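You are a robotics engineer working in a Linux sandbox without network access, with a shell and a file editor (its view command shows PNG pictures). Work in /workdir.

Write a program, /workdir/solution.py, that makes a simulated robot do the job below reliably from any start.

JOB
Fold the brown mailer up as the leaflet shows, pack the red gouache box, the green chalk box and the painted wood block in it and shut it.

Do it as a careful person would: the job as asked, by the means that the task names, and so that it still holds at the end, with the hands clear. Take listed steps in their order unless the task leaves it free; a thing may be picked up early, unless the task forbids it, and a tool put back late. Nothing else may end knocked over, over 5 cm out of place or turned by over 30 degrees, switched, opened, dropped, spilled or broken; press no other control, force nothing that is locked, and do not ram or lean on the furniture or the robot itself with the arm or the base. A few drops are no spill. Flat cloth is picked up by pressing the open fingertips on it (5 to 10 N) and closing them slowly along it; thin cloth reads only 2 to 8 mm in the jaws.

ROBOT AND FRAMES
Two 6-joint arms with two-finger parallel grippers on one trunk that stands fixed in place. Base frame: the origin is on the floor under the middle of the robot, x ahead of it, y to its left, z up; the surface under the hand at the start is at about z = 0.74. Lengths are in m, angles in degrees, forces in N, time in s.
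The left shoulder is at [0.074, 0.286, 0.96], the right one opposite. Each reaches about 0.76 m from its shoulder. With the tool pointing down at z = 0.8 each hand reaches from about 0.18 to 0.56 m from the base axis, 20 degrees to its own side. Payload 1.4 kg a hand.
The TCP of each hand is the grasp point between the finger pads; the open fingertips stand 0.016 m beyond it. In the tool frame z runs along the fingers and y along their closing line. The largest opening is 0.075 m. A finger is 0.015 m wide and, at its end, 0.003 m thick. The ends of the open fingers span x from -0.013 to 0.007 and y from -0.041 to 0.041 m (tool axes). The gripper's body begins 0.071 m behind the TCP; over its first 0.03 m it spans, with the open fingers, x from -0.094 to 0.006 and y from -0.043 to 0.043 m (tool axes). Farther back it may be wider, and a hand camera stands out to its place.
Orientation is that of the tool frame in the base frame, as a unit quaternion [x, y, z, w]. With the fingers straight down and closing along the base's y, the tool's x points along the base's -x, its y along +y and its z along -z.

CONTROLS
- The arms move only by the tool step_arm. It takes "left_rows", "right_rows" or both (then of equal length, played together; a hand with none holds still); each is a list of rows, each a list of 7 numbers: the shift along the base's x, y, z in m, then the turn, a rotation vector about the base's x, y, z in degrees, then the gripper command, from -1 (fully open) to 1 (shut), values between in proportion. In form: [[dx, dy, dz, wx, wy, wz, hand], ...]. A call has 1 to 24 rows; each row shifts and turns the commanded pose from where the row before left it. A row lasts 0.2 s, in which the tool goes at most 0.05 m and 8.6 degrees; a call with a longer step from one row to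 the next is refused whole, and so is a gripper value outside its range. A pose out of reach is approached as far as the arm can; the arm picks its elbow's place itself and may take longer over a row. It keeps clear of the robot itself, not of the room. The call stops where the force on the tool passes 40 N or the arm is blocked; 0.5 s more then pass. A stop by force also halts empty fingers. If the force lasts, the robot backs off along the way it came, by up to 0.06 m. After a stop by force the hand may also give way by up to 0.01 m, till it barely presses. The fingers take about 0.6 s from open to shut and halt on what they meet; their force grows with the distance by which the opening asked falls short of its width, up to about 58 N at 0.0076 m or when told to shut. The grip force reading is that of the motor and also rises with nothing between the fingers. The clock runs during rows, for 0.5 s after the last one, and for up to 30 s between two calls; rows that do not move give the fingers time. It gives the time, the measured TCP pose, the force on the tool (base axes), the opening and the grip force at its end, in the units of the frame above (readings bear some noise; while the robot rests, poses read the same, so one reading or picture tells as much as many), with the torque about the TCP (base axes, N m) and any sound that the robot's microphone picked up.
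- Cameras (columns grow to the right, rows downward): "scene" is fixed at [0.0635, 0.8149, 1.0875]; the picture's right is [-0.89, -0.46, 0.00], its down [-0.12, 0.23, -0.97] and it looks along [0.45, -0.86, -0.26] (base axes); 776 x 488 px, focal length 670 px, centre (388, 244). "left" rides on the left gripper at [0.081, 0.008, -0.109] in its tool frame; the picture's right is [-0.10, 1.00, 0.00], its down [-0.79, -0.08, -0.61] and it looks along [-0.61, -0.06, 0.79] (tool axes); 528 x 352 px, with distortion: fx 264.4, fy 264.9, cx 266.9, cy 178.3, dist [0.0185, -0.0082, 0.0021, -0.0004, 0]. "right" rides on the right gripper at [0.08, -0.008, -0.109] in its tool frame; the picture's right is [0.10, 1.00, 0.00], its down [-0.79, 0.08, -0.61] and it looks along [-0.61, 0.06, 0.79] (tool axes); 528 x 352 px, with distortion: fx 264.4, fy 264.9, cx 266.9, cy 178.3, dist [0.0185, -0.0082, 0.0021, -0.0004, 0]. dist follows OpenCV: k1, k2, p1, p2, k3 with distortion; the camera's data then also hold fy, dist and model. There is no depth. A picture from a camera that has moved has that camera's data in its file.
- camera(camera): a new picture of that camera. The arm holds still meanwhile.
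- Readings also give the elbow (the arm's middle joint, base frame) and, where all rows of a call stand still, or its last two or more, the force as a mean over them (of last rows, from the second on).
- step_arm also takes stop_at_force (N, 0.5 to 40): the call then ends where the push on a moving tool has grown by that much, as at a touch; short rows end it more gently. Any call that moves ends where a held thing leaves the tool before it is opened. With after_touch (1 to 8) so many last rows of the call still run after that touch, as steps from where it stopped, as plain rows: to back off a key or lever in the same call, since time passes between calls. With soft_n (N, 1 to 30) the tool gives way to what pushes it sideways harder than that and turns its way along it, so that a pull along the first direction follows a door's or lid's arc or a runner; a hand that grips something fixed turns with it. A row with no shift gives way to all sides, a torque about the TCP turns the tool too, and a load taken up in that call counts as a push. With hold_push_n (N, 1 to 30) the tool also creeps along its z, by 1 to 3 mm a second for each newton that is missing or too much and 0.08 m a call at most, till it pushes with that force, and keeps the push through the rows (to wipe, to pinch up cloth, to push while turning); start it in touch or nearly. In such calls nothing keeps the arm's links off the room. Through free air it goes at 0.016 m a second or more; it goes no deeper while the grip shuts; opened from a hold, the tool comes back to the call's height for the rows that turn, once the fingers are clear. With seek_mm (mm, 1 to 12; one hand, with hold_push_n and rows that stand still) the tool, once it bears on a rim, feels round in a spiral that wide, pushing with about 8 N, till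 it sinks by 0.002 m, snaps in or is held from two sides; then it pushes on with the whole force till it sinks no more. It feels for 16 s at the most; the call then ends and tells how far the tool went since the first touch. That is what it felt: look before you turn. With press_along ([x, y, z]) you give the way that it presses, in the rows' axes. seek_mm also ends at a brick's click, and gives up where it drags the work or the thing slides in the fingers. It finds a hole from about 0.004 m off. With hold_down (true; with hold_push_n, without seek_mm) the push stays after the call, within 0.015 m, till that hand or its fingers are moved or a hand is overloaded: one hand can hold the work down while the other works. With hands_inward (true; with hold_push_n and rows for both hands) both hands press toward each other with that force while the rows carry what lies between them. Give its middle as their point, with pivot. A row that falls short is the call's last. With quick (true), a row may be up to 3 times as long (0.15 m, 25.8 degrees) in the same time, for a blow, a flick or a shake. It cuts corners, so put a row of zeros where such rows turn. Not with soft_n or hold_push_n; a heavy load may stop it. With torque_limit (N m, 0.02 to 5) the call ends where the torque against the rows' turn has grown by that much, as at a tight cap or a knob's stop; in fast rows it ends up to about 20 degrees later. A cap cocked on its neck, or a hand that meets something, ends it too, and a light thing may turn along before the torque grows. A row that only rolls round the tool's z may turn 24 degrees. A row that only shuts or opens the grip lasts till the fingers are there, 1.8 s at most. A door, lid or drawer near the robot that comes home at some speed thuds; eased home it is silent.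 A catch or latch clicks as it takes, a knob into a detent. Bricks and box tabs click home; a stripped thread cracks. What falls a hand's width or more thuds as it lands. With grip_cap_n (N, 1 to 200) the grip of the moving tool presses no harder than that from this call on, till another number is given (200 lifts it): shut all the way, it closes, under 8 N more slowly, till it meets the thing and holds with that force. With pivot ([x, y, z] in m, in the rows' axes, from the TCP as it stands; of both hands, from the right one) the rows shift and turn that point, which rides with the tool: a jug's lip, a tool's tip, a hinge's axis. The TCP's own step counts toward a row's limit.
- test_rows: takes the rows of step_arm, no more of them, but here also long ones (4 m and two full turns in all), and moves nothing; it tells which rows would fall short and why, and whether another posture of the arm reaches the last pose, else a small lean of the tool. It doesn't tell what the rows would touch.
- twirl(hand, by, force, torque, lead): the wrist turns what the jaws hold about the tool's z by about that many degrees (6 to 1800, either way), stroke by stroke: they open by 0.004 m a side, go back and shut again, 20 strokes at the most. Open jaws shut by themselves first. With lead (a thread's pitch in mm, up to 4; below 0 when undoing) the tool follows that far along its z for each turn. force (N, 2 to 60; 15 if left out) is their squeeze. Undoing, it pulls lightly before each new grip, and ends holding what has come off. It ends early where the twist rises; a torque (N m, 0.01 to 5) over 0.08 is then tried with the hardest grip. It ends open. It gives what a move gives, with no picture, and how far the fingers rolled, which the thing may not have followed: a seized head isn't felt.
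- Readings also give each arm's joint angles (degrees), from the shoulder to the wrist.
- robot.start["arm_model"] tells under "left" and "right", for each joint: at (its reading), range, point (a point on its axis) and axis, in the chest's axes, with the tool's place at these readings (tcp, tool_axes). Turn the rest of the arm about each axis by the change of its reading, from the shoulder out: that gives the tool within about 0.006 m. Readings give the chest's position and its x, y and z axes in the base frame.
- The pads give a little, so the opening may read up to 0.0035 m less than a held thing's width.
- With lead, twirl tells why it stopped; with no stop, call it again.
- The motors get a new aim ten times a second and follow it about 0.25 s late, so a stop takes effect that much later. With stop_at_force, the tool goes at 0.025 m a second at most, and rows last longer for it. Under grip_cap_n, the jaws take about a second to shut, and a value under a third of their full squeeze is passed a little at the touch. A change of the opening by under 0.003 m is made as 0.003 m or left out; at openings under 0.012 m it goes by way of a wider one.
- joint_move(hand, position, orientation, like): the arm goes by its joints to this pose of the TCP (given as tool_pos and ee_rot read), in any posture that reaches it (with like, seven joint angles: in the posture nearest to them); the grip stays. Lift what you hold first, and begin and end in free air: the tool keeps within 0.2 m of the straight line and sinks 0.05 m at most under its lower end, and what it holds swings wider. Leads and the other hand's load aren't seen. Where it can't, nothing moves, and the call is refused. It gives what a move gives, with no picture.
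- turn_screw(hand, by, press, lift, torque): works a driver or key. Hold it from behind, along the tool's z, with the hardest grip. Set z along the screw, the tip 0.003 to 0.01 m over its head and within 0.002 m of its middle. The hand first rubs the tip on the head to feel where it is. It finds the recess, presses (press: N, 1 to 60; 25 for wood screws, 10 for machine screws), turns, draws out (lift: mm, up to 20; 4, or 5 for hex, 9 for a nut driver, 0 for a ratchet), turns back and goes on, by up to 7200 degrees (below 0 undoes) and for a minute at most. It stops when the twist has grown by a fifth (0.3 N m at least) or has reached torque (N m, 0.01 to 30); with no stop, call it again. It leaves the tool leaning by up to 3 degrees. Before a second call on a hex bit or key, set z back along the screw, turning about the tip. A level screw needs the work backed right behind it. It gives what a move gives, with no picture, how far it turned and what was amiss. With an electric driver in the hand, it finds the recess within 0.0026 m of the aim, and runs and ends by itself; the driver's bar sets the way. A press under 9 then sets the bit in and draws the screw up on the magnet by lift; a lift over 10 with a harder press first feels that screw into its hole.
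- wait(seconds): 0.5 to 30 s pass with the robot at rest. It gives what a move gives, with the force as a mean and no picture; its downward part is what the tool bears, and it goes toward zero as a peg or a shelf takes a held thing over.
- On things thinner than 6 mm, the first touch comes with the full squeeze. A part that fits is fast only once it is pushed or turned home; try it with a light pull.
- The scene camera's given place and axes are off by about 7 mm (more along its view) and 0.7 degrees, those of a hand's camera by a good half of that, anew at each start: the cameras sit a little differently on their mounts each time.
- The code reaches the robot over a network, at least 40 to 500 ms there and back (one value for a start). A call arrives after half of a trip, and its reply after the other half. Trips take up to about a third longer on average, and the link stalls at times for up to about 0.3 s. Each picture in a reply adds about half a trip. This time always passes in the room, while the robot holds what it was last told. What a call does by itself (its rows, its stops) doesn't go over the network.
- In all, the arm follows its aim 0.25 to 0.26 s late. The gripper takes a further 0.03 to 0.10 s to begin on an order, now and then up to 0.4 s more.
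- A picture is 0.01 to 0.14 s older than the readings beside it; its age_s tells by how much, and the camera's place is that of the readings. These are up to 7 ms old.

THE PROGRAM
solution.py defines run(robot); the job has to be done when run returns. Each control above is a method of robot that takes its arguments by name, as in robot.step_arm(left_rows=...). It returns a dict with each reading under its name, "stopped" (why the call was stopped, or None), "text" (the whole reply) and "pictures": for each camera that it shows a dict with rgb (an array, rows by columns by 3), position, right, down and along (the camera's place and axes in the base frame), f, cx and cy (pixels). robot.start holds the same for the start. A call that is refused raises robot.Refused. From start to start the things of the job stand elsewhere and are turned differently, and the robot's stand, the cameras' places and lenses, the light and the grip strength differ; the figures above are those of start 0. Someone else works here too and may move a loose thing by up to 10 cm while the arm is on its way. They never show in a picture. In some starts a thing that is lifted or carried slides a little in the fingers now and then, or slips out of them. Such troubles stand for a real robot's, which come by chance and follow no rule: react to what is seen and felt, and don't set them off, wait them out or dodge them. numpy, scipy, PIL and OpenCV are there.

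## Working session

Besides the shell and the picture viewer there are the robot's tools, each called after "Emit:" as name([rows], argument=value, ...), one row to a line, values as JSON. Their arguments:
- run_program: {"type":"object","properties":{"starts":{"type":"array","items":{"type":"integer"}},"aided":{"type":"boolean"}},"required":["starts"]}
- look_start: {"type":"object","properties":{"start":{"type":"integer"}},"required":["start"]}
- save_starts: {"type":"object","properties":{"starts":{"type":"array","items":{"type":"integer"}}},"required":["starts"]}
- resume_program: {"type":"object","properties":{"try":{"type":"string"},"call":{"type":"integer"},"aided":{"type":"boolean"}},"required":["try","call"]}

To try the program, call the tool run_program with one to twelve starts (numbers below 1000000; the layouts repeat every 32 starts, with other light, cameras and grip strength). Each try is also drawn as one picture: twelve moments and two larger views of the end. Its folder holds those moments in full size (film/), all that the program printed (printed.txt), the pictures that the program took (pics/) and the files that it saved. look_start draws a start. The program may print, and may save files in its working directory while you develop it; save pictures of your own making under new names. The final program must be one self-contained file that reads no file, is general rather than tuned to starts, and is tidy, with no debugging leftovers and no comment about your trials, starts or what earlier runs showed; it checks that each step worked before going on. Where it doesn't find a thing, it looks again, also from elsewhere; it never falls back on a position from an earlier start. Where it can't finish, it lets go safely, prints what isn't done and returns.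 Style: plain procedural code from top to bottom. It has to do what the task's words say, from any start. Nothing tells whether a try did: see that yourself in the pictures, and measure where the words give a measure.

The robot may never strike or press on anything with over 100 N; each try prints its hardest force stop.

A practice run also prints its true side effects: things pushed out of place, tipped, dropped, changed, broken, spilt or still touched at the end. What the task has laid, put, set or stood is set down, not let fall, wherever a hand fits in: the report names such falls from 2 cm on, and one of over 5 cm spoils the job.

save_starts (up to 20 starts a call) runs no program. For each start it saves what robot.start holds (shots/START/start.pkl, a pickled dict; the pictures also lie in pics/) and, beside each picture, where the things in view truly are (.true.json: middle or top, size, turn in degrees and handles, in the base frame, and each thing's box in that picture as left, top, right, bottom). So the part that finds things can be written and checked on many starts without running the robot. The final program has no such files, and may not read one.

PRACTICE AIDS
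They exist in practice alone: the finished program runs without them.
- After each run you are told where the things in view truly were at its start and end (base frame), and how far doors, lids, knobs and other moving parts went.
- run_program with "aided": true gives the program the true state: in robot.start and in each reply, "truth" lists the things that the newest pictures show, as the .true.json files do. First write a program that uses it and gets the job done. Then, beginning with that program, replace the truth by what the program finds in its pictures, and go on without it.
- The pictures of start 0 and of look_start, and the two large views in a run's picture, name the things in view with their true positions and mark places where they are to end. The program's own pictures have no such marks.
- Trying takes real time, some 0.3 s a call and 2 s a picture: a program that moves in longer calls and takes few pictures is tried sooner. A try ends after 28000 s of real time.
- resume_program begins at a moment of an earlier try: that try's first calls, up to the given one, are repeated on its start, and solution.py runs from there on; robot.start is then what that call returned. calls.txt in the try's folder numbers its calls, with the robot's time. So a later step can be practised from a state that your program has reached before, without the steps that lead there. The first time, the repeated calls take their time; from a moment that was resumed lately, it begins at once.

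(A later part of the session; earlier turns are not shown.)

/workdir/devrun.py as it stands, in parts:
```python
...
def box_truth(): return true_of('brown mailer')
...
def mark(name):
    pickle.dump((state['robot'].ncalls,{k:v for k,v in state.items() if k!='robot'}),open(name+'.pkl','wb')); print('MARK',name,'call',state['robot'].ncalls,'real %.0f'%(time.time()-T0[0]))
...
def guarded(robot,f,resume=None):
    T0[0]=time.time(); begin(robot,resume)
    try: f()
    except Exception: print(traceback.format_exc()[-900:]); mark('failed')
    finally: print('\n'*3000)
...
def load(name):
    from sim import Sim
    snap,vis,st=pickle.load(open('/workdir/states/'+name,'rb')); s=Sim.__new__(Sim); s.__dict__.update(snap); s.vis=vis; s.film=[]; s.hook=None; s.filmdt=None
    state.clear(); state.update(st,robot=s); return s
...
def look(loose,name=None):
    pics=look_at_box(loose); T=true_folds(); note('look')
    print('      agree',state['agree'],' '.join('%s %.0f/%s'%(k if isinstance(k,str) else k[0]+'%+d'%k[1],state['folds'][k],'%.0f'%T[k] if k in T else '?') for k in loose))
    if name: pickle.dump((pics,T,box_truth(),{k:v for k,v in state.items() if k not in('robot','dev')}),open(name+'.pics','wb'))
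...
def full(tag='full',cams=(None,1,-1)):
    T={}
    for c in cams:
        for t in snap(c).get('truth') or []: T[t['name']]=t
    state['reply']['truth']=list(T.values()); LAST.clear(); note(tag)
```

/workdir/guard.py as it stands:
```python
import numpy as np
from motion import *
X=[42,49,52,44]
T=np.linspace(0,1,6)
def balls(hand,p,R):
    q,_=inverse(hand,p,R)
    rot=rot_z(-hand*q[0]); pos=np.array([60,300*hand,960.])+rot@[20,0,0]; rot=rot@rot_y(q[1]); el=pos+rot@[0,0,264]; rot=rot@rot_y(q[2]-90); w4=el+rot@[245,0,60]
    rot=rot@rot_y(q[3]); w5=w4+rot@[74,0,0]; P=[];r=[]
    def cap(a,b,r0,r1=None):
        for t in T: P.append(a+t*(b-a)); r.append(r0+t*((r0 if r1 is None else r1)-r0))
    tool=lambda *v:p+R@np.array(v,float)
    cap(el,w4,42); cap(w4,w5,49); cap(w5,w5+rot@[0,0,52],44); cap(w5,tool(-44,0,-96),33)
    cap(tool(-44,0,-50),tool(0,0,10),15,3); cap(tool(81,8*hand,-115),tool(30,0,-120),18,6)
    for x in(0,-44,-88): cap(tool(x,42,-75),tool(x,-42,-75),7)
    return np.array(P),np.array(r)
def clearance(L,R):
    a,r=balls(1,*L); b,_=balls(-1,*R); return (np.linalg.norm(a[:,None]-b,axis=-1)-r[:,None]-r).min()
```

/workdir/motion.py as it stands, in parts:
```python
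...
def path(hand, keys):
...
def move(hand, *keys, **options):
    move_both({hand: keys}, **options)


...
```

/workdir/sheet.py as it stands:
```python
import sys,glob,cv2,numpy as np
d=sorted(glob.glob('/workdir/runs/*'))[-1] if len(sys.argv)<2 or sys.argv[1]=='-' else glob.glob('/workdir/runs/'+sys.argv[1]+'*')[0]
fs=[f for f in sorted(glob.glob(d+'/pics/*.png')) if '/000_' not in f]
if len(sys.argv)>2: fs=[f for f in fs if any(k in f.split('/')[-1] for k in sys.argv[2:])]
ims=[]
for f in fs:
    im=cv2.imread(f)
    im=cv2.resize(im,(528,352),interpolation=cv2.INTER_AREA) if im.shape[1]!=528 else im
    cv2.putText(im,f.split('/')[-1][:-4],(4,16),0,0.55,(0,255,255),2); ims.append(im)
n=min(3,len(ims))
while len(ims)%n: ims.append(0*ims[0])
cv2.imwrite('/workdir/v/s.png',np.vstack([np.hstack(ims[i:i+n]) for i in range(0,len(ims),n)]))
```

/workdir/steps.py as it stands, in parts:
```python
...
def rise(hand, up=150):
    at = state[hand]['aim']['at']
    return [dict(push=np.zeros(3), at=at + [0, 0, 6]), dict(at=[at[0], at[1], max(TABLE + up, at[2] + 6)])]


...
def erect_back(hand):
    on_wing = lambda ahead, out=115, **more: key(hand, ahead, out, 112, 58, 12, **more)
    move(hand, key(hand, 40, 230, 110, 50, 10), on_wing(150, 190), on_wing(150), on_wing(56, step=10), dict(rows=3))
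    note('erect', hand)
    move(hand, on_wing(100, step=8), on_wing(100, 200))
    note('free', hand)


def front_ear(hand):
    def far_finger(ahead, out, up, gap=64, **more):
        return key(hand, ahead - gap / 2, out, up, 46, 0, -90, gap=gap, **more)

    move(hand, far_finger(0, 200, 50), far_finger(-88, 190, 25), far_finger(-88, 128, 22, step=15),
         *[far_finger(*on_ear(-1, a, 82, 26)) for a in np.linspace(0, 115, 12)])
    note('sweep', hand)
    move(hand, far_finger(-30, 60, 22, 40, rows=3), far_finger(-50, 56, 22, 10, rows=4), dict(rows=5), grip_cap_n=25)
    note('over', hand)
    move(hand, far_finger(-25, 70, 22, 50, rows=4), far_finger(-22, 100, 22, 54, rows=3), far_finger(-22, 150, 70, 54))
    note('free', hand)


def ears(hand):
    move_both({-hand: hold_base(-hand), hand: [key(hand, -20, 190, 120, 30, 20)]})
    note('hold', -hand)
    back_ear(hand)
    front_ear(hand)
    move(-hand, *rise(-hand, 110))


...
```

```bash
cd /workdir; cat sim.py; ls runs; ls start0/pics; ls v
```

```text
"""Home-made stand-in for the robot and the mailer, for designing motions."""
import numpy as np, mujoco, cv2, json, pickle, copy
from scipy.spatial import ConvexHull
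from scipy.spatial.transform import Rotation as Rot
import guard
from dev import fk, ik, jac, Rz, R0
H=('left','right'); DT=0.001
def mirror(P): return [(-u,v) for u,v in P[::-1]]
def rect(u0,u1,v0,v1): return [(u0,v0),(u1,v0),(u1,v1),(u0,v1)]
# name: parent, pivot(u,v), axis, outline, hinge length
PAN={'base':(None,(0,0),None,rect(-90.7,90.7,-56.5,56.5),0),
 'front wall':('base',(0,-56.5),(-1,0,0),rect(-87.4,87.4,-125,-56.5),175),
 'back wall':('base',(0,56.5),(1,0,0),rect(-87.4,87.4,56.5,125.7),175),
 'lid':('back wall',(0,125.7),(1,0,0),rect(-79.7,79.7,125.7,235.3),160),
 'tuck flap':('lid',(0,235.3),(1,0,0),[(-76,235.3),(76,235.3),(76,282),(71,294),(59,299),(-59,299),(-71,294),(-76,282)],152)}
for sd,s in(('right',1),('left',-1)):
    f=(lambda P:P) if s>0 else mirror; ax=(0,-s,0)
    ear=[(87.4,60),(139,60),(141.5,62),(141.5,107),(118,122.5),(87.4,122.5)]
    PAN[sd+' back ear']=('back wall',(87.4*s,91.7),ax,f(ear),63)
    PAN[sd+' front ear']=('front wall',(87.4*s,-91.7),ax,f([(u,-v) for u,v in ear[::-1]]),63)
    PAN[sd+' outer wall']=('base',(90.7*s,0),ax,f(rect(90.7,159.8,-57.5,57.5)),113)
    PAN[sd+' wall top']=(sd+' outer wall',(159.8*s,0),ax,f(rect(159.8,166.7,-52,52)),104)
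    PAN[sd+' inner wall']=(sd+' wall top',(166.7*s,0),ax,f([(166.7,-52),(233,-51),(233,51),(166.7,52)]),104)
    PAN[sd+' lid wing']=('lid',(79.7*s,179),ax,f([(79.7,128),(100,131),(120,143),(135,160),(143,176),(143,208),(79.7,231)]),103)
ITEMS={'red gouache box':((78,46,17),(150,30,40)),'green chalk box':((72,42,16),(15,80,55)),'painted wood block':((66,50,16),(150,195,215))}
def fpiece(levels,s):
    return np.array([(x,s*y,z) for z,x0,y0,y1 in levels for x in(x0,6) for y in(y0,y1)])/1000
FING=[[(16,-5,0,2.2),(0,-24,0,4.8),(-10,-34,0,6.5)],[(-10,-34,0,6.5),(-20,-44,.3,10),(-34,-64,1,17)],[(-34,-64,1,17),(-46,-97,2,22),(-55,-97,2,24)],[(-55,-50,2,24),(-70,-50,2,24)]]
def box(c,h): return np.array([(c[0]+a*h[0],c[1]+b*h[1],c[2]+d*h[2]) for a in(-1,1) for b in(-1,1) for d in(-1,1)],float)
def cyl(a,b,r,n=8):
    a=np.array(a,float);b=np.array(b,float);d=(b-a)/np.linalg.norm(b-a);e=np.cross(d,[.3,.5,.8]);e/=np.linalg.norm(e);f=np.cross(d,e)
    return np.array([p+r*(e*np.cos(t)+f*np.sin(t)) for p in(a,b) for t in np.arange(n)*2*np.pi/n])
def faces(V):
    h=ConvexHull(V); out={}
    for eq,s in zip(h.equations,h.simplices): out.setdefault(tuple(np.round(eq,4)),set()).update(s)
    F=[]
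    for eq,ix in out.items():
        n=np.array(eq[:3]); P=V[list(ix)]; c=P.mean(0); e=P[0]-c; f=np.cross(n,e); F.append((n,P[np.argsort(np.arctan2((P-c)@f,(P-c)@e))]))
    return F
S=lambda x:' '.join('%.6g'%v for v in np.ravel(x))
CAMS={'left':([.081,.008,-.109],[[-.0995,.995,0],[-.7885,-.0789,-.6099],[-.6069,-.0607,.7925]]),'right':([.08,-.008,-.109],[[.0995,.995,0],[-.7885,.0789,-.6099],[-.6069,.0607,.7925]])}
class Refused(Exception): pass
class Sim:
    Refused=Refused
    def __init__(s,start=15,mailer=None,err=0,seed=0,mu=1.0,kc=.6,keep=0.6,edge=None,items=None,aided=True,render=True,fric=1.0):
        rng=s.rng=np.random.default_rng(seed); st=pickle.load(open(f'/workdir/shots/{start}/start.pkl','rb')); T={}
        for c in('scene','left','right'):
            for t in json.load(open(f'/workdir/shots/{start}/pics/000_{c}.true.json'))['things']: T[t['name']]=t
        mx,my,yaw=mailer or (*T['brown mailer']['centre'][:2],T['brown mailer']['yaw'])
        for n,(x,y,w) in zip(ITEMS,items or []): T[n]=dict(centre=[x,y],yaw=w)
        s.edge=edge or EDGE.get(start,mx-0.19); s.keep=keep; s.kc=kc; s.aided=aided; s.render=render; s.vis=[]; A=[]
        def geom(body,V,col,fr=0.5,mass=None,ct=1,ca=1,pr=0,name=''):
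            n=len(A); A.append(f'<mesh name="m{n}" vertex="{S(V)}"/>'); s.vis.append((body,faces(np.array(V)),col,np.array(V)))
            return f'<geom name="{name}#{n}" type="mesh" mesh="m{n}" friction="{fr} .005 .0001" priority="{pr}" contype="{ct}" conaffinity="{ca}" mass="{mass or 0}"/>'
        W=f'<geom name="table" type="box" pos="{s.edge+.5} 0 .69" size=".5 .9 .05" friction=".6 .005 .0001"/>'; s.vis.append(('world',faces(box((s.edge+.5,0,.72),(.5,.9,.02))),(133,149,138),None))
        W+=geom('world',box((.045,0,.8615),(.105,.5,.0315)),(55,55,60),name='platform')
        lx=s.edge+.5; W+=geom('world',np.array([(lx+a,y,z) for y in(-.2,.2) for a,z in((0,.74),(.004,.74),(.17,1.02),(.174,1.02))]),(235,235,228),name='leaflet')
        I=lambda m,p=(0,0,0),i=1e-3:f'<inertial pos="{S(p)}" mass="{m}" diaginertia="{i} {i} {i}"/>'
        s.fr={}
        for h in H:
            g=1 if h=='right' else -1; ct=2 if g>0 else 4; kw=dict(ct=ct,ca=7-ct)
            fl=np.radians([.3,1.45,1.0,1.7,1.5,1.8])*[80,80,80,10,10,10]*fric*(1+err*rng.uniform(-.2,.2,6)); s.fr[h]=fl
            J=lambda j,ax:f'<joint name="{h}{j}" axis="{S(ax)}" armature="{.032 if j<3 else .003}" damping="{5 if j<3 else 1.2}" frictionloss="{fl[j]}" solreffriction=".004 1" solimpfriction=".99 .999 .001" stiffness="{80 if j<3 else 10}" ref="{90 if j in(2,4) else 0}"/>'
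            B=lambda n,p:f'<body name="{h}{n}" pos="{S(p)}" gravcomp="1">'
            W+=B(0,(.06,-.3*g,.96))+J(0,(0,0,g))+I(.3)+geom(h+'0',cyl((0,0,-.065),(0,0,.03),.04),(50,50,52),ct=0,ca=0)
            W+=B(1,(.02,0,0))+J(1,(0,1,0))+I(1.47,(0,0,.13),.01)+geom(h+'1',cyl((0,0,0),(0,0,.28),.035),(215,215,215),name=h+' upper',ct=0,ca=0)
            W+=B(2,(0,0,.264))+J(2,(0,1,0))+I(.98,(.12,0,.05),.006)+geom(h+'2',cyl((0,0,.05),(.245,0,.06),.032),(215,215,215),name=h+' fore',**kw)
            W+=B(3,(.245,0,.06))+J(3,(0,1,0))+I(.47,(.05,0,.04))+geom(h+'3',cyl((0,-.035,0),(0,.035,0),.032),(50,50,52),name=h+' wrist',**kw)+geom(h+'3',cyl((.074,0,.03),(.074,0,.095),.031),(50,50,52),name=h+' motor',**kw)
            W+=B(4,(.074,0,0))+J(4,(0,0,-g))+I(.4,(.01,0,0))+geom(h+'4',cyl((-.025,0,0),(.04,0,0),.029),(50,50,52),name=h+' wrist',**kw)
            W+=B(5,(0,0,0))+J(5,(g,0,0))+I(.55,(.07,0,0))
            t=h+'tool'; W+=f'<body name="{t}" pos=".1663 0 -.044" xyaxes="0 0 -1 0 1 0" gravcomp="1">'
            W+=geom(t,box((-.044,0,-.078),(.05,.043,.007)),(50,50,52),name=h+' body',**kw)+geom(t,cyl((-.044,0,-.085),(-.044,0,-.128),.029),(50,50,52),name=h+' body',**kw)+geom(t,box((-.083,0,-.097),(.01,.012,.013)),(50,50,52),name=h+' body',**kw)
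            n0=len(s.vis); W+=geom(t,cyl((-.02,0,-.122),(.08,-.008*g,-.122),.005,4),(50,50,52),name=h+' stalk',**kw)+geom(t,box((.089,-.008*g,-.12),(.014,.014,.014)),(50,50,52),name=h+' camera',**kw)
            s.__dict__.setdefault('own',{})[h]=(n0,n0+1)
            for k in(1,-1):
                W+=f'<body name="{h}f{k}" gravcomp="1"><joint name="{h}f{k}" type="slide" axis="0 {k} 0" armature=".3" damping="150"/>'+I(.07,(-.03,0,-.04),1e-4)+''.join(geom(f'{h}f{k}',fpiece(L,k),(45,45,48),fr=mu,pr=1,name=f'{h} finger{k}.{i}',**kw) for i,L in enumerate(FING))+'</body>'
            W+='</body>'*7
        def panel(n):
            par,pv,ax,P,L=PAN[n]; P=np.array(P,float); V=np.array([(*(p-pv),z) for p in P for z in(-1.5,1.5)])/1000; m=ConvexHull(P).volume*.45e-6
            if par: o=f'<body name="{n}" pos="{S((np.array(pv)-PAN[par][1])/1000)} 0"><joint name="{n}" axis="{S(ax)}" stiffness="{kc*L/1000}" damping="{L*2e-5}" armature="4e-5" frictionloss=".01" solreffriction=".004 1" solimpfriction=".9999 .9999 .001" range="{-60 if n=='tuck flap' else -2 if n=='lid' else -30} 178"/>'
            else: o=f'<body name="base" pos="{mx} {my} .7415" euler="0 0 {yaw}"><freejoint/>'
            return o+geom(n,V,(195,160,118),fr=.4,mass=m,name=n)+''.join(panel(c) for c in PAN if PAN[c][0]==n)+'</body>'
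        W+=panel('base')
        for n,(sz,col) in ITEMS.items():
            t=T[n]; W+=f'<body name="{n}" pos="{S(t["centre"][:2])} {.74+sz[2]/2000}" euler="0 0 {t["yaw"]}"><freejoint/>'+geom(n,box((0,0,0),np.array(sz)/2000),col,mass=.05,name=n)+'</body>'
        X=''.join(f'<exclude body1="{a}" body2="{b}"/>' for sd in H for a,b in[(sd+' outer wall',sd+' inner wall'),('back wall',sd+' lid wing'),(sd+' back ear',sd+' lid wing'),(sd+' back ear','lid'),(sd+' back ear',sd+' front ear')])
        E=''.join(f'<joint joint1="{h}f1" joint2="{h}f-1" solref=".003 1" solimp=".99 .999 .001"/>' for h in H)
        s.m=m=mujoco.MjModel.from_xml_string(f'<mujoco><option timestep="{DT}" integrator="implicitfast" cone="elliptic" impratio="20" noslip_iterations="2"><flag multiccd="enable"/></option><default><geom solref=".003 1" solimp=".97 .995 .0005"/></default><asset>{"".join(A)}</asset><worldbody>{W}</worldbody><contact>{X}</contact><equality>{E}</equality></mujoco>')
        s.d=d=mujoco.MjData(m); s.qa={h:[m.joint(f'{h}{j}').qposadr[0] for j in range(6)] for h in H}
        s.fa={h:[(m.joint(f'{h}f{k}').qposadr[0],m.joint(f'{h}f{k}').dofadr[0]) for k in(1,-1)] for h in H}
        s.cr=[n for n in PAN if n!='base']; s.ca=np.array([m.joint(n).qposadr[0] for n in s.cr]); s.cd=np.array([m.joint(n).dofadr[0] for n in s.cr]); s.cj=np.array([m.joint(n).id for n in s.cr])
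        s.off={}; s.mount={}; s.cmd={}; s.g={}; s.gs={}; s.qc={}
        for h in H:
            s.cmd[h]=(np.array(st[h+'_tool_pos']),Rot.from_quat(st[h+'_ee_rot']).as_matrix()); q=ik(h,*s.cmd[h])[0]; s.qc[h]=q
            o=rng.normal(0,2.3,6)*[.6,.5,.7,1.2,1,1.2]; J=jac(h,ik(h,np.array([.36,.1 if h=='left' else -.1,.78]),np.diag([-1.,1,-1]))[0])[:3,:3]; Jf=jac(h,ik(h,np.array([.36,.1 if h=='left' else -.1,.78]),np.diag([-1.,1,-1]))[0])[:3]
            o[:3]-=np.degrees(np.linalg.solve(J,Jf@np.radians(o)-rng.normal(0,.003,3))); s.off[h]=o*err
            s.mount[h]=(err*rng.normal(0,.0023,3),Rot.from_rotvec(err*rng.normal(0,.25,3),degrees=True).as_matrix())
            d.qpos[s.qa[h]]=m.qpos_spring[s.qa[h]]=np.radians(q+s.off[h]); s.g[h]=-1; s.gs[h]=.075
            for a,_ in s.fa[h]: d.qpos[a]=.0375
        s.scene={k:v for k,v in st['pictures']['scene'].items() if k!='rgb'}; s.mount['scene']=(err*rng.normal(0,.004,3),Rot.from_rotvec(err*rng.normal(0,.4,3),degrees=True).as_matrix())
        s.lock={h:False for h in H}; s.sounds=[]; s.t=0; s.queue=[]; s.film=[]; s.filmdt=None; s.touch={}; s.peak=0; s.cap={h:58 for h in H}; s.F={h:np.zeros(3) for h in H}; s.ncalls=0; s.amin=np.zeros(len(s.cr)); s.amax=np.zeros(len(s.cr)); s.hook=None
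        s.gname=[m.geom(i).name.split('#')[0] for i in range(m.ngeom)]
        mujoco.mj_forward(m,d); s.run(.1); s.t=0; s.start=s.reply(); s.start['pictures']={c:s.picture(c) for c in('scene',)+H} if render else {}
    def ang(s): return dict(zip(s.cr,np.degrees(s.d.qpos[s.ca])))
    def run(s,T,target=None):
        m,d=s.m,s.d; n=int(round(T/.005)); q0=dict(s.qc); f6=np.zeros(6)
        for i in range(n):
            if target: s.qc={h:q0[h]+(target[h]-q0[h])*(i+1)/n for h in H}
            s.queue.append((dict(s.qc),dict(s.g))); qc,g=s.queue[0] if len(s.queue)<30 else s.queue.pop(0)
            for h in H:
                m.qpos_spring[s.qa[h]]=np.radians(qc[h]+s.off[h]); want=.0375*(1-g[h]) if g[h]<1 else -.008
                s.gs[h]+=np.clip(want-s.gs[h],-.000625,.000625); gap=sum(d.qpos[a] for a,_ in s.fa[h])
                f=np.clip(7600*(s.gs[h]-gap),-s.cap[h],58)+(20000*-gap if gap<0 else 0)
                for _,a in s.fa[h]: d.qfrc_applied[a]=f
            th=d.qpos[s.ca]; r=m.qpos_spring[s.ca]; s.amin=np.minimum(s.amin,th); s.amax=np.maximum(s.amax,th); y=np.radians(13); mx=np.maximum(s.amax,-s.amin)
            sg=np.sign(th); A=np.abs(th); r=r*sg; slow=np.maximum(0,s.keep/.6*.57*A-.16); fast=np.maximum(0,s.keep/.6*.46*A-.147)
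            r=np.where((slow>r)&(A>y),r+(slow-r)*.005/3.5,r); r=np.where(A>y,np.maximum(r,fast),r)*sg
            back=np.radians(31); r=np.where(r>0,np.minimum(r,np.maximum(th+back,0)),np.maximum(r,np.minimum(th-back,0))); m.qpos_spring[s.ca]=r
            M=s.kc*np.array([PAN[c][4]*(1.25 if 'top' in c else 1) for c in s.cr])/1000
            m.jnt_stiffness[s.cj]=.84*M*np.interp(mx,[.5,1.2],[1.12,1])/np.maximum(.28,.531*mx+.147); m.dof_frictionloss[s.cd]=.16*M
            for h in H:
                i0,i1,i2=[s.cr.index(h+x) for x in(' outer wall',' wall top',' inner wall')]; a=th[[i0,i1,i2]]
                tip=-69.1*np.cos(a[0])-6.9*np.cos(a[0]+a[1])-67*np.cos(a.sum()); z=69.1*np.sin(a[0])+6.9*np.sin(a[0]+a[1])+67*np.sin(a.sum())
                if not s.lock[h] and a.sum()>4.3 and tip<10.5 and z<5:
                    s.lock[h]=True; s.sounds.append('click')
                    for k in(i0,i1,i2): j=m.joint(s.cr[k]); j.stiffness[0]=3; m.dof_damping[s.cd[k]]=.02
                if s.lock[h]: m.qpos_spring[s.ca[[i0,i1,i2]]]=np.pi/2
            mujoco.mj_step(m,d,5); s.t+=.005
            if i%4==0:
                F={h:np.zeros(3) for h in H}
                for k in range(d.ncon):
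                    c=d.contact[k]; a,b=s.gname[c.geom1],s.gname[c.geom2]
                    ra,rb=[x.split()[-1].startswith(('finger','body','camera','stalk','wrist','motor','fore')) for x in(a,b)]
                    if ra or rb or 'leaflet' in(a,b) or 'platform' in(a,b):
                        mujoco.mj_contactForce(m,d,k,f6); f=c.frame.reshape(3,3).T@f6[:3]
                        if ra: F[a.split()[0]]-=f
                        if rb: F[b.split()[0]]+=f
                        key=(a,b) if ra else (b,a); s.touch[key]=max(s.touch.get(key,0),f6[0])
                s.F=F; s.peak=max(s.peak,*[np.linalg.norm(f) for f in F.values()])
            if s.filmdt and s.t>=len(s.film)*s.filmdt+s.film0: s.film.append((s.t,d.xpos.copy(),d.xmat.copy(),s.ang()))
    def record(s,dt): s.film=[]; s.filmdt=dt; s.film0=s.t
    def q(s,h): return np.degrees(s.d.qpos[s.qa[h]])-s.off[h]
    def gap(s,h): return max(0,sum(s.d.qpos[a] for a,_ in s.fa[h]))
    def truth(s):
        out=[]
        for n,b in[('brown mailer','base')]+[(n,n) for n in ITEMS]:
            b=s.d.body(b); R=b.xmat.reshape(3,3); out.append(dict(name=n,centre=b.xpos.tolist(),yaw=round(float(np.degrees(np.arctan2(R[1,0],R[0,0]))),1),tilt=round(float(np.degrees(np.arccos(min(1,R[2,2]))))),size=list(np.array(ITEMS.get(n,[(181,113,3)])[0])/1000)))
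        return out+[dict(name='brown mailer '+n,now=round(float(a),1)) for n,a in s.ang().items()]
    def reply(s,stopped=None,note=''):
        r=dict(stopped=stopped,time=round(s.t,1),pictures={},text='time: %.1f'%s.t+note+(''.join('\nsound: '+x for x in s.sounds))); s.sounds=[]
        for h in H:
            q=s.q(h); p,R=fk(h,q); r.update({h+'_tool_pos':np.round(p,4).tolist(),h+'_ee_rot':np.round(Rot.from_matrix(R).as_quat(),3).tolist(),h+'_contact_force':np.round(s.F[h],1).tolist(),h+'_finger_gap':round(s.gap(h),4),h+'_gripper_force':round(max(0,-s.d.qfrc_applied[s.fa[h][0][1]]),1),h+'_joint angles':np.round(np.insert(q,2,0),1).tolist()})
        if s.aided: r['truth']=s.truth()
        s.ncalls+=1
        if s.hook: s.hook(s)
        return r
    def step_arm(s,left_rows=None,right_rows=None,grip_cap_n=None,stop_at_force=None):
        rows={h:v for h,v in zip(H,(left_rows,right_rows)) if v}; n=len(next(iter(rows.values()))); assert 1<=n<=24 and all(len(v)==n for v in rows.values())
        for h,v in rows.items():
            if grip_cap_n: s.cap[h]=min(58,grip_cap_n)
            for x in v:
                if np.linalg.norm(x[:3])>.05 or np.linalg.norm(x[3:6])>8.6 or abs(x[6])>1: raise Refused('row too long')
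        s.run(.1); note=''
        for i in range(n):
            tg=dict(s.qc)
            for h,v in rows.items():
                x=v[i]; c=(s.cmd[h][0]+x[:3],Rot.from_rotvec(x[3:6],degrees=True).as_matrix()@s.cmd[h][1]); q,mg=ik(h,*c)
                if mg<0: note+=f'\n{h} hand out of reach, approached as far as the arm can: row {i+1} {q}'; continue
                s.cmd[h]=c; tg[h]=q; s.g[h]=x[6]
            s.clear=min(getattr(s,'clear',999),guard.clearance(*[(1000*s.cmd[h][0],s.cmd[h][1]) for h in H]))
            s.run(.2,tg)
            if note: break
        s.run(.5); return s.reply(note=note)
    def wait(s,seconds): s.run(seconds); return s.reply()
    def camera(s,camera):
        s.run(.1); r=dict(stopped=None,text='taken',pictures={camera:s.picture(camera) if s.render else None}); s.ncalls+=1
        if s.aided: r['truth']=s.truth()
        return r
    def picture(s,c):
        dp,dR=s.mount[c]
        if c=='scene':
            cam=dict(s.scene); A=dR@np.array([cam['right'],cam['down'],cam['along']]).T; p=cam['position']+dp; size=(776,488); skip=()
        else:
            pc,Ac=map(np.array,CAMS[c]); p,R=fk(c,s.q(c)); A=R@Ac.T
            cam=dict(position=p+R@pc,right=A[:,0],down=A[:,1],along=A[:,2],f=264.4,fy=264.4,cx=266.9,cy=178.3,dist=np.zeros(5),age_s=.03)
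            p,R=fk(c,s.q(c)+s.off[c]); p=p+R@(pc+dp); A=R@dR@Ac.T; size=(528,352); skip=s.own[c]
        im=s.draw(p,A,cam['f']*2,(cam['cx']*2+.5,cam['cy']*2+.5),(size[0]*2,size[1]*2),skip=skip)
        im=cv2.GaussianBlur(cv2.resize(im,size,interpolation=cv2.INTER_AREA),(0,0),.6)+s.rng.normal(0,2.5,(size[1],size[0],3))
        cam['rgb']=np.clip(im,0,255).astype('u1'); return cam
    def draw(s,p,A,f,c,size,xs=None,skip=(),outline=False):
        xp,xm=xs or (s.d.xpos,s.d.xmat); im=np.full((size[1],size[0],3),(170,165,160),'f4'); Z=np.zeros((size[1],size[0]),'f4'); light=np.array([-.35,.45,.82])
        X=((np.arange(size[0])-c[0])/f).astype('f4'); Y=((np.arange(size[1])-c[1])/f).astype('f4')
        for k,(b,F,col,_) in enumerate(s.vis):
            if k in skip: continue
            i=s.m.body(b).id; R=xm[i].reshape(3,3); Rc=A.T@R; t=A.T@(xp[i]-p)
            for n,P in F:
                Q=P@Rc.T+t; nc=Rc@n; dd=nc@Q[0]
                if dd>-1e-6 or Q[:,2].max()<.02: continue
                if Q[:,2].min()<.02:
                    L=[]
                    for a,e in zip(Q,np.roll(Q,-1,0)):
                        if a[2]>=.02: L.append(a)
                        if (a[2]>=.02)!=(e[2]>=.02): L.append(a+(e-a)*(.02-a[2])/(e[2]-a[2]))
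                    Q=np.array(L)
                g=Q[:,:2]/Q[:,2:]*f+c; x0,y0=np.maximum(np.floor(g.min(0)).astype(int),0); x1,y1=np.minimum(np.ceil(g.max(0)).astype(int)+1,size)
                if x1<=x0 or y1<=y0: continue
                mk=np.zeros((y1-y0,x1-x0),'u1'); pts=np.round((g-(x0,y0))*16).astype('i4'); cv2.fillConvexPoly(mk,pts,1,shift=4)
                if outline: cv2.polylines(mk,[pts],True,2,shift=4)
                w=np.minimum((nc[0]*X[None,x0:x1]+nc[1]*Y[y0:y1,None]+nc[2])/dd,1/Q[:,2].min()); ok=(mk>0)&(w>Z[y0:y1,x0:x1]); Z[y0:y1,x0:x1][ok]=w[ok]
                sh=.55+.2*(R@n)[2]+.3*max(0,(R@n)@light); sh*=.45 if b in PAN and abs(n[2])<.5 else 1
                cc=np.array(col)*sh*(2.2 if outline and col[0]<60 and b not in ITEMS else 1)
                if outline and b.startswith('left') and b not in PAN: cc=cc*(.8,.9,1.35)
                im[y0:y1,x0:x1][ok]=cc
                if outline: im[y0:y1,x0:x1][ok&(mk==2)]=cc*.6
        return im
    def view(s,az=200,el=30,dist=.6,at=None,size=(400,320),xs=None):
        at=(xs[0] if xs else s.d.xpos)[s.m.body('base').id]+[0,0,.06] if at is None else np.array(at); a,e=np.radians([az,el]); z=-np.array([np.cos(a)*np.cos(e),np.sin(a)*np.cos(e),np.sin(e)]); x=np.cross(z,[0,0,1]); x/=np.linalg.norm(x)
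        return np.clip(s.draw(at-z*dist,np.c_[x,np.cross(z,x),z],size[0]*1.45,(size[0]/2,size[1]/2),size,xs,skip=(1,),outline=True),0,255).astype('u1')[...,::-1].copy()
    def sheet(s,name='v/f.png',n=12,cols=4,t0=None,t1=None,**kw):
        F=[f for f in s.film if (t0 is None or f[0]>=t0) and (t1 is None or f[0]<=t1)]; ims=[]
        for i in np.linspace(0,len(F)-1,n).round().astype(int):
            t,xp,xm,a=F[i]; im=s.view(xs=(xp,xm),**kw); cv2.putText(im,'%.1f'%t,(4,16),0,.55,(0,0,255),2); ims.append(im)
        cv2.imwrite('/workdir/'+name,np.vstack([np.hstack(ims[i:i+cols]) for i in range(0,n,cols)]))
    def touched(s,least=.05):
        t=s.touch; s.touch={}; p=s.peak; s.peak=0; return 'peak %.0f '%p+'; '.join(f'{a}|{b} {f:.1f}' for (a,b),f in t.items() if f>least)
    def snapshot(s): return copy.deepcopy({k:v for k,v in s.__dict__.items() if k not in('vis','film','hook')})
    def restore(s,snap): s.__dict__.update(copy.deepcopy(snap))
EDGE={0:.28,1:.25,4:.16,6:.15,9:.29,11:.14,13:.2,17:.19,20:.245,22:.3,27:.25,29:.12,15:.235}
002_start1
004_start6
005_start2
006_start15
006_start2
006_start21
007_start21
008_start21
009_start15
010_start15
011_start15
012_start15
013_start15
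014_start15
015_start15
016_start0
016_start15
016_start23
017_start15
018_start15
019_start15
019_start24
019_start30
020_start12
020_start15
021_start15
022_start15
023_start15
024_start15
025_start15
026_start15
027_start15
028_start15
029_start15
030_start15
031_start15
000_left.json
000_left.png
000_right.json
000_right.png
000_scene.json
000_scene.png
a.png
all.png
f.png
leaf.png
p.png
rect.png
s.png
```

View /workdir/v/leaf.png

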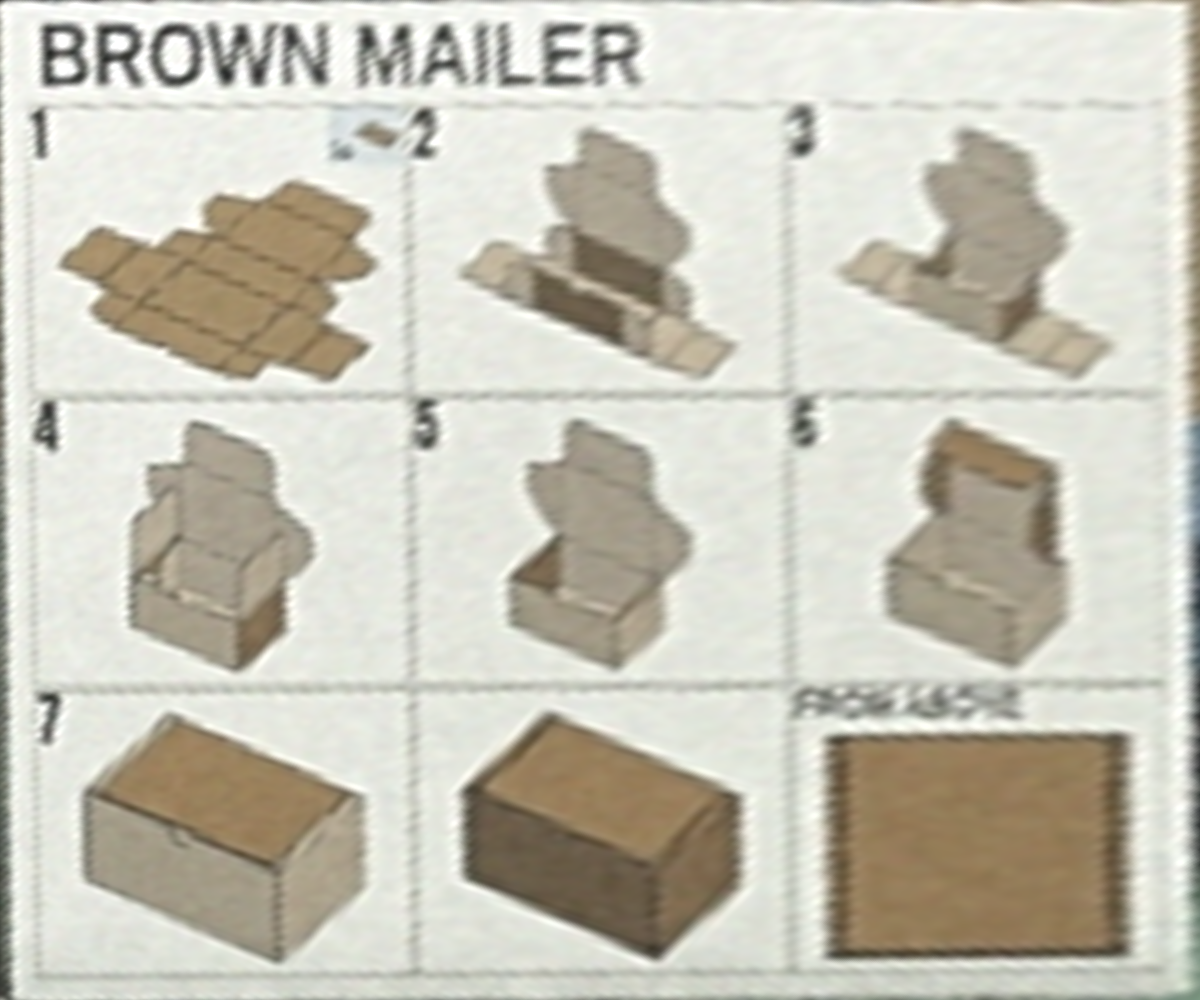

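```bash
cd /workdir; grep -v '^\s*$' runs/030_start15/printed.txt | cut -c1-200; python3 - <<'E'
import json
for t in json.load(open('shots/15/pics/000_scene.true.json'))['things']:
    print(json.dumps(t)[:600])
E
```

```text
113 233 hold   r e(-2,4,0) w1 F(-1,3,23) g0 F=81 B=76
115 237 sweep  l e(-22,-5,-8) w5 F(2,0,-2) g0 lbe=21
116 239 sweep  l e(-3,-6,2) w1 F(1,1,2) g0
117 241 sweep  l e(11,0,7) w2 F(-2,1,1) g0 lbe=19
119 248 free   l e(6,0,4) w2 F(1,-1,-1) g0
121 256 sweep  l e(-2,-4,1) w1 F(-1,1,2) g64 lfe=125 F=76 B=75
122 259 over   l e(2,2,-3) w1 F(2,0,0) g10 lfe=170 F=89
123 262 free   l e(9,-2,1) w2 F(-1,-1,-1) g53 F=76 lfe=87
127 266 look   box(-1,-6,-1)
      agree 398 front 80/76 back 74/?
130 266 full   lfe=87 lbe=19 box(-1,-6,-1)
131 272 hold   l e(-2,3,-3) w1 F(0,0,22) g0 F=76 B=75
133 276 sweep  r e(-22,-2,-9) w5 F(1,1,-3) g0 rbe=17 B=78
134 278 sweep  r e(-2,-3,0) w1 F(0,0,2) g0
135 280 sweep  r e(13,2,7) w2 F(-2,1,0) g0
137 286 free   r e(9,2,4) w2 F(1,1,-2) g0
139 295 sweep  r e(-2,-1,0) w1 F(-1,1,2) g64 rfe=119
140 298 over   r e(3,2,-2) w2 F(2,0,1) g10 rfe=168 F=89
141 301 free   r e(7,1,3) w2 F(-1,-1,-1) g54 F=77 rfe=85
145 305 look   box(-1,-5,-1)
      agree 387 front 78/? back 78/?
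148 305 full   rfe=85 lfe=87 rbe=17 lbe=19 box(-1,-5,-1)
MARK ears call 148 real 332
151 318 erect  r e(4,2,-4) w1 F(4,2,-1) g0 rW=9 F=77 B=91
152 321 free   r e(3,1,-1) w1 F(-4,-1,1) g0 B=80 rW=2
156 325 look  
      agree 388 front 78/? back 80/?
159 325 full   rfe=85 lfe=87 rbe=17 lbe=19 box(-1,-4,-1)
MARK erect call 159 real 413
160 331 hold   r e(-2,3,0) w1 F(-1,2,23) g0 F=77 B=80
162 339 top    l e(-1,0,-4) w1 F(0,5,0) g61 lI=30 lt=16
165 349 top    l e(-1,-5,-8) w2 F(-2,3,1) g60 lI=63 lO=3
166 351 set    l e(-3,5,-4) w1 F(3,0,-1) g60 lI=29 lt=3 lO=0
167 356 pinch  l e(-2,-1,-3) w1 F(2,1,-1) g13 lO=2
168 359 up     l e(-3,7,-10) w2 F(-3,1,-5) g2 lI=10 lt=0 lO=75 B=40 lbe=77
170 365 let go l e(3,-2,3) w2 F(-1,-1,-1) g40 lI=21 B=52 lO=35
171 365 full   rfe=85 F=77 lI=21 B=52 rbe=17 lfe=87 lO=35 lbe=46 box(-2,-3,0)
MARK raised call 171 real 604
172 369 up     l e(-4,2,-4) w2 F(-1,2,-2) g0 lt=4 lfe=89 lO=88 lI=27 lbe=88 B=48
173 371 20     l e(-1,0,-4) w2 F(0,2,0) g0 lt=6 lI=30 lfe=94 lO=91 lbe=92
174 373 45     l e(-1,1,-4) w2 F(-3,3,7) g0 lt=9 lI=34 lfe=116 lO=95 lbe=98
175 375 85     l e(-1,-1,2) w2 F(-3,1,10) g0 lt=12 lI=36 lO=102 F=73 lfe=146 lbe=108
177 380 eased  l e(-4,0,-2) w1 F(0,0,-3) g0 lI=31 lt=6 F=66 lfe=89 lO=89 lbe=89 B=50
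178 382 70     l e(1,-3,3) w2 F(-1,0,0) g53 lt=12 lI=52 lfe=104 lO=96 lbe=99
179 384 115    l e(3,-6,6) w2 F(-3,1,5) g56 lI=86 lt=15 lfe=116 lO=99 lbe=104
180 386 150    l e(3,-13,29) w4 F(-7,7,20) g49 lI=100 lt=10 lfe=102 lO=95 lbe=97
181 388 near   l e(4,-15,33) w4 F(-5,2,20) g47 lI=105 lO=91 lfe=92 lbe=91
182 388 full   lI=105 lt=9 lO=91 lfe=92 rfe=85 F=66 lbe=91 B=50 rbe=17 box(-2,-3,0)
{"name": "brown mailer", "centre": [0.4, -0.052, 0.741], "size": [0.181, 0.113, 0.003], "yaw": -86.0, "tilt": 0, "foot_top_z": [0.74, 0.743], "box": [384, 270, 480, 325]}
{"name": "red gouache box", "centre": [0.382, -0.353, 0.748], "size": [0.078, 0.046, 0.017], "yaw": -162.0, "tilt": 0, "foot_top_z": [0.74, 0.757], "box": [461, 228, 505, 243]}
{"name": "brown mailer inside", "top": [0.404, -0.051, 0.743], "size": [0.137, 0.086], "yaw": -86.0}
{"name": "green chalk box", "centre": [0.55, -0.374, 0.748], "size": [0.072, 0.042, 0.016], "yaw": -155.0, "tilt": 0, "foot_top_z": [0.74, 0.756], "box": [385, 217, 422, 231]}
{"name": "painted wood block", "centre": [0.47, 0.342, 0.748], "size": [0.066, 0.05, 0.016], "yaw": 14.0, "tilt": 0, "foot_top_z": [0.74, 0.756], "box": [224, 406, 304, 454]}
{"name": "brown mailer left front ear", "centre": [0.303, 0.055, 0.741], "handles": [[0.305, 0.074, 0.741]], "moves": "turns", "axis": [1.0, 0.07, 0.0], "pivot": [0.302, 0.029, 0.741], "now": -0.0, "shut_open": [90.0, 0.0], "box": [461, 323, 514, 347]}
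{"name": "brown mailer left outer wall", "centre": [0.391, 0.074, 0.741], "moves": "turns", "axis": [1.0, 0.07, 0.0], "pivot": [0.394, 0.039, 0.741], "now": -0.0, "shut_open": [90.0, 0.0], "box": [368, 314, 464, 349]}
{"name": "brown mailer left wall top", "centre": [0.389, 0.111, 0.741], "moves": "turns", "axis": [1.0, 0.07, 0.0], "pivot": [0.389, 0.108, 0.741], "now": 0.0, "shut_open": [90.0, 0.0], "box": [370, 336, 454, 350]}
{"name": "brown mailer left inner wall", "centre": [0.386, 0.149, 0.741], "handles": [[0.384, 0.175, 0.741]], "moves": "turns", "axis": [1.0, 0.07, 0.0], "pivot": [0.389, 0.115, 0.741], "now": 0.0, "shut_open": [90.0, 0.0], "box": [357, 339, 453, 378]}
{"name": "brown mailer front wall", "centre": [0.309, -0.058, 0.741], "moves": "turns", "axis": [-0.07, 1.0, 0.0], "pivot": [0.343, -0.055, 0.741], "now": 0.0, "shut_open": [90.0, 0.0], "box": [464, 278, 522, 331]}
{"name": "brown mailer left back ear", "centre": [0.482, 0.067, 0.741], "handles": [[0.476, 0.086, 0.741]], "moves": "turns", "axis": [1.0, 0.07, 0.0], "pivot": [0.485, 0.042, 0.741], "now": 0.0, "shut_open": [90.0, 0.0], "box": [334, 308, 382, 330]}
{"name": "brown mailer right front ear", "centre": [0.318, -0.17, 0.741], "handles": [[0.323, -0.189, 0.741]], "moves": "turns", "axis": [-1.0, -0.07, 0.0], "pivot": [0.314, -0.145, 0.741], "now": -0.0, "shut_open": [90.0, 0.0], "box": [481, 267, 521, 282]}
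{"name": "brown mailer back wall", "centre": [0.491, -0.045, 0.741], "moves": "turns", "axis": [0.07, -1.0, 0.0], "pivot": [0.456, -0.048, 0.741], "now": -0.0, "shut_open": [90.0, 0.0], "box": [337, 267, 411, 315]}
{"name": "brown mailer right outer wall", "centre": [0.408, -0.177, 0.741], "moves": "turns", "axis": [-1.0, -0.07, 0.0], "pivot": [0.406, -0.142, 0.741], "now": -0.0, "shut_open": [90.0, 0.0], "box": [411, 257, 485, 277]}
{"name": "brown mailer left lid wing", "centre": [0.573, 0.065, 0.741], "handles": [[0.582, 0.092, 0.741]], "moves": "turns", "axis": [1.0, 0.07, 0.0], "pivot": [0.573, 0.04, 0.741], "now": 0.0, "shut_open": [90.0, 0.0], "box": [270, 298, 338, 320]}
{"name": "brown mailer right wall top", "centre": [0.411, -0.215, 0.741], "moves": "turns", "axis": [-1.0, -0.07, 0.0], "pivot": [0.411, -0.211, 0.741], "now": 0.0, "shut_open": [90.0, 0.0], "box": [422, 256, 483, 263]}
```

```bash
cd /workdir; cat > solution.py <<'E'
import sys; sys.path.insert(0,'/workdir')
from devrun import *
def go():
    state['box']=box_truth()
    ears(1); full(cams=(None,1)); state['box']=box_truth()
    erect_back(1)
    ears(-1)
    erect_back(-1)
    look({'front':8,'back':8},'ears'); full(); mark('ears')
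def run(robot): guarded(robot,go,('029_start15','box'))
E
```

```text
(no output)
```

Emit:
resume_program(try="runs/029_start15", call=112, aided=true)

```text
start 15: the program ran to its end; ended at 325 s after 38 calls; force stops 0; side effects: none; picture: runs/032_start15/film.png
truly, at the start (base frame, m): brown mailer middle [0.4, -0.052, 0.741], turned -86.0 degrees; red gouache box middle [0.382, -0.353, 0.748], turned -162.0 degrees; brown mailer inside top [0.404, -0.051, 0.743], turned -86.0 degrees; green chalk box middle [0.55, -0.374, 0.748], turned -155.0 degrees; painted wood block middle [0.47, 0.342, 0.748], turned 14.0 degrees; brown mailer left front ear middle [0.303, 0.055, 0.741], turned to -0.0 degrees (shut 90.0, open 0.0); brown mailer left outer wall middle [0.391, 0.074, 0.741], turned to -0.0 degrees (shut 90.0, open 0.0); brown mailer left wall top middle [0.389, 0.111, 0.741], turned to 0.0 degrees (shut 90.0, open 0.0); brown mailer left inner wall middle [0.386, 0.149, 0.741], turned to 0.0 degrees (shut 90.0, open 0.0); brown mailer front wall middle [0.309, -0.058, 0.741], turned to 0.0 degrees (shut 90.0, open 0.0); brown mailer left back ear middle [0.482, 0.067, 0.741], turned to 0.0 degrees (shut 90.0, open 0.0); brown mailer right front ear middle [0.318, -0.17, 0.741], turned to -0.0 degrees (shut 90.0, open 0.0); brown mailer back wall middle [0.491, -0.045, 0.741], turned to -0.0 degrees (shut 90.0, open 0.0); brown mailer right outer wall middle [0.408, -0.177, 0.741], turned to -0.0 degrees (shut 90.0, open 0.0); brown mailer left lid wing middle [0.573, 0.065, 0.741], turned to 0.0 degrees (shut 90.0, open 0.0); brown mailer right wall top middle [0.411, -0.215, 0.741], turned to 0.0 degrees (shut 90.0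, open 0.0)
truly, at the end (base frame, m): brown mailer middle [0.257, -0.039, 0.742], turned -68.0 degrees; red gouache box middle [0.385, -0.414, 0.748], turned -160.0 degrees; brown mailer inside top [0.261, -0.037, 0.743], turned -68.0 degrees; green chalk box middle [0.55, -0.374, 0.748], turned -155.0 degrees; painted wood block middle [0.47, 0.342, 0.748], turned 14.0 degrees; brown mailer left lid wing middle [0.32, 0.082, 0.859], turned to -69.8 degrees (shut 90.0, open 0.0); brown mailer right lid wing middle [0.385, -0.088, 0.859], turned to -57.2 degrees (shut 90.0, open 0.0); brown mailer tuck flap middle [0.343, -0.004, 0.948], turned to 4.7 degrees (shut 90.0, open 0.0); brown mailer right back ear middle [0.344, -0.121, 0.777], turned to 31.8 degrees (shut 90.0, open 0.0); brown mailer lid middle [0.331, -0.009, 0.863], turned to 0.1 degrees (shut 90.0, open 0.0); brown mailer right front ear middle [0.242, -0.166, 0.774], turned to 1.3 degrees (shut 90.0, open 0.0); brown mailer left back ear middle [0.259, 0.06, 0.779], turned to 82.7 degrees (shut 90.0, open 0.0); brown mailer right wall top middle [0.318, -0.19, 0.742], turned to 0.7 degrees (shut 90.0, open 0.0); brown mailer right outer wall middle [0.304, -0.155, 0.742], turned to -0.0 degrees (shut 90.0, open 0.0); brown mailer right inner wall middle [0.332, -0.225, 0.742], turned to 0.8 degrees (shut 90.0, open 0.0); brown mailer back wall middle [0.316, -0.015, 0.776], turned to 79.4 degrees (shut 90.0, open 0.0)
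truly, parts that move: brown mailer left front ear turns from 90 (shut) to 0 (open) degrees: -0 at the start, -0.8 to 170 on the way, 85.1 at the end; brown mailer left outer wall turns from 90 (shut) to 0 (open) degrees: -0 at the start, -4.8 to 4 on the way, 0 at the end; brown mailer left wall top turns from 90 (shut) to 0 (open) degrees: 0 at the start, -1.7 to 0.2 on the way, 0.2 at the end; brown mailer left inner wall turns from 90 (shut) to 0 (open) degrees: 0 at the start, -0.1 to 0.1 on the way, 0.1 at the end; brown mailer front wall turns from 90 (shut) to 0 (open) degrees: 0 at the start, 0 to 92.1 on the way, 80.8 at the end; brown mailer left back ear turns from 90 (shut) to 0 (open) degrees: 0 at the start, -0.6 to 144.8 on the way, 82.7 at the end; brown mailer right front ear turns from 90 (shut) to 0 (open) degrees: -0 at the start, -0.8 to 1.4 on the way, 1.3 at the end; brown mailer back wall turns from 90 (shut) to 0 (open) degrees: -0 at the start, -0 to 92.4 on the way, 79.4 at the end
```

```bash
cd /workdir; ./last; python3 sheet.py
```

```text
/workdir/runs/032_start15
113 233 hold   r e(-3,3,0) w1 F(-1,2,22) g0 F=81 B=76
115 238 sweep  l e(-1,5,-6) w2 F(3,2,-2) g0 lbe=45 B=91
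116 239 sweep  l e(0,4,-5) w1 F(-1,2,2) g0 lbe=102 B=77
117 241 sweep  l e(-2,3,-4) w2 F(-1,2,2) g0 lbe=144 B=61
119 248 free   l e(9,0,5) w2 F(2,-1,-2) g0 lbe=83
121 256 sweep  l e(1,3,-3) w2 F(-1,2,1) g64 lfe=115 F=76
122 260 over   l e(2,2,-2) w1 F(2,0,-1) g10 lfe=170 F=89
123 262 free   l e(11,-2,2) w2 F(0,-1,-1) g54 F=77 lfe=86
126 264 full   lfe=86 F=77 lbe=83 B=61
128 272 erect  l e(0,0,-5) w2 F(3,1,-1) g0 B=76 T=8 box(-25,-15,11)
129 274 free   l e(2,-2,-1) w1 F(-4,-1,0) g0
130 279 hold   l e(0,4,-5) w2 F(0,0,18) g0 lW=-2 B=67 box(-80,-156,24) tilt19
132 284 sweep  r e(3,37,-23) w8 F(1,12,-3) g0 rW=-110 rbe=4 lW=-41 Lid=-6 lO=3 box(-131,-131,17) tilt16
133 285 sweep  r e(0,26,-20) w6 F(0,10,1) g0 rW=-97 lW=-110 Lid=-2 B=57 T=12 lO=-3 rO=2 rt=2 box(-169,-68,9) tilt13
134 287 sweep  r e(18,29,-10) w7 F(0,9,2) g0 rW=-90 lW=-140 Lid=-6 rbe=29 B=56 T=4 lt=-2 box(-152,-87,24) tilt11
136 294 free   r e(9,5,2) w2 F(1,0,-2) g0 rW=-71 lW=-86 rbe=13 Lid=-3 B=74 T=-2 lO=4 rO=0 lt=0 box(-176,-89,8) tilt21
138 302 sweep  r e(20,28,-1) w5 F(2,20,4) g64 rbe=35 B=90 rW=-76 lW=-115 Lid=1 lO=0 box(-153,-18,16) tilt2
139 305 over   r e(38,19,3) w9 F(7,8,2) g10 rbe=59 B=84 rW=-66 lW=-133 F=92 box(-142,-35,37)
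140 308 free   r e(1,-3,5) w2 F(0,0,-1) g55 rW=-57 rbe=32 B=88 lW=-96 Lid=-1 box(-159,-38,15)
143 318 erect  r e(1,2,-3) w1 F(2,1,-1) g0 lW=-81 T=4 B=79 box(-153,-41,11)
144 320 free   r e(1,1,-1) w1 F(-5,-2,1) g0 F=81
147 324 look   lW=-70 box(-121,-28,31)
      agree 16 front 82/? back 63/79
150 324 full   lW=-70 rW=-57 T=5 rbe=32 lbe=83 B=79 box(-121,-28,31)
MARK ears call 150 real 409
```

```bash
cd /workdir; python3 - <<'E'
s=open('steps.py').read()
s=s.replace("""    front_ear(hand)
    move(-hand, *rise(-hand, 110))""","""    front_ear(hand)
    erect_back(hand)
    move(-hand, *rise(-hand, 110))""")
open('steps.py','w').write(s)
E
cat > solution.py <<'E'
import sys; sys.path.insert(0,'/workdir')
from devrun import *
def go():
    state['box']=box_truth()
    ears(1); state['box']=box_truth()
    ears(-1)
    look({'front':8,'back':8},'ears'); full(); mark('ears')
def run(robot): guarded(robot,go,('029_start15','box'))
E
```

```text
(no output)
```

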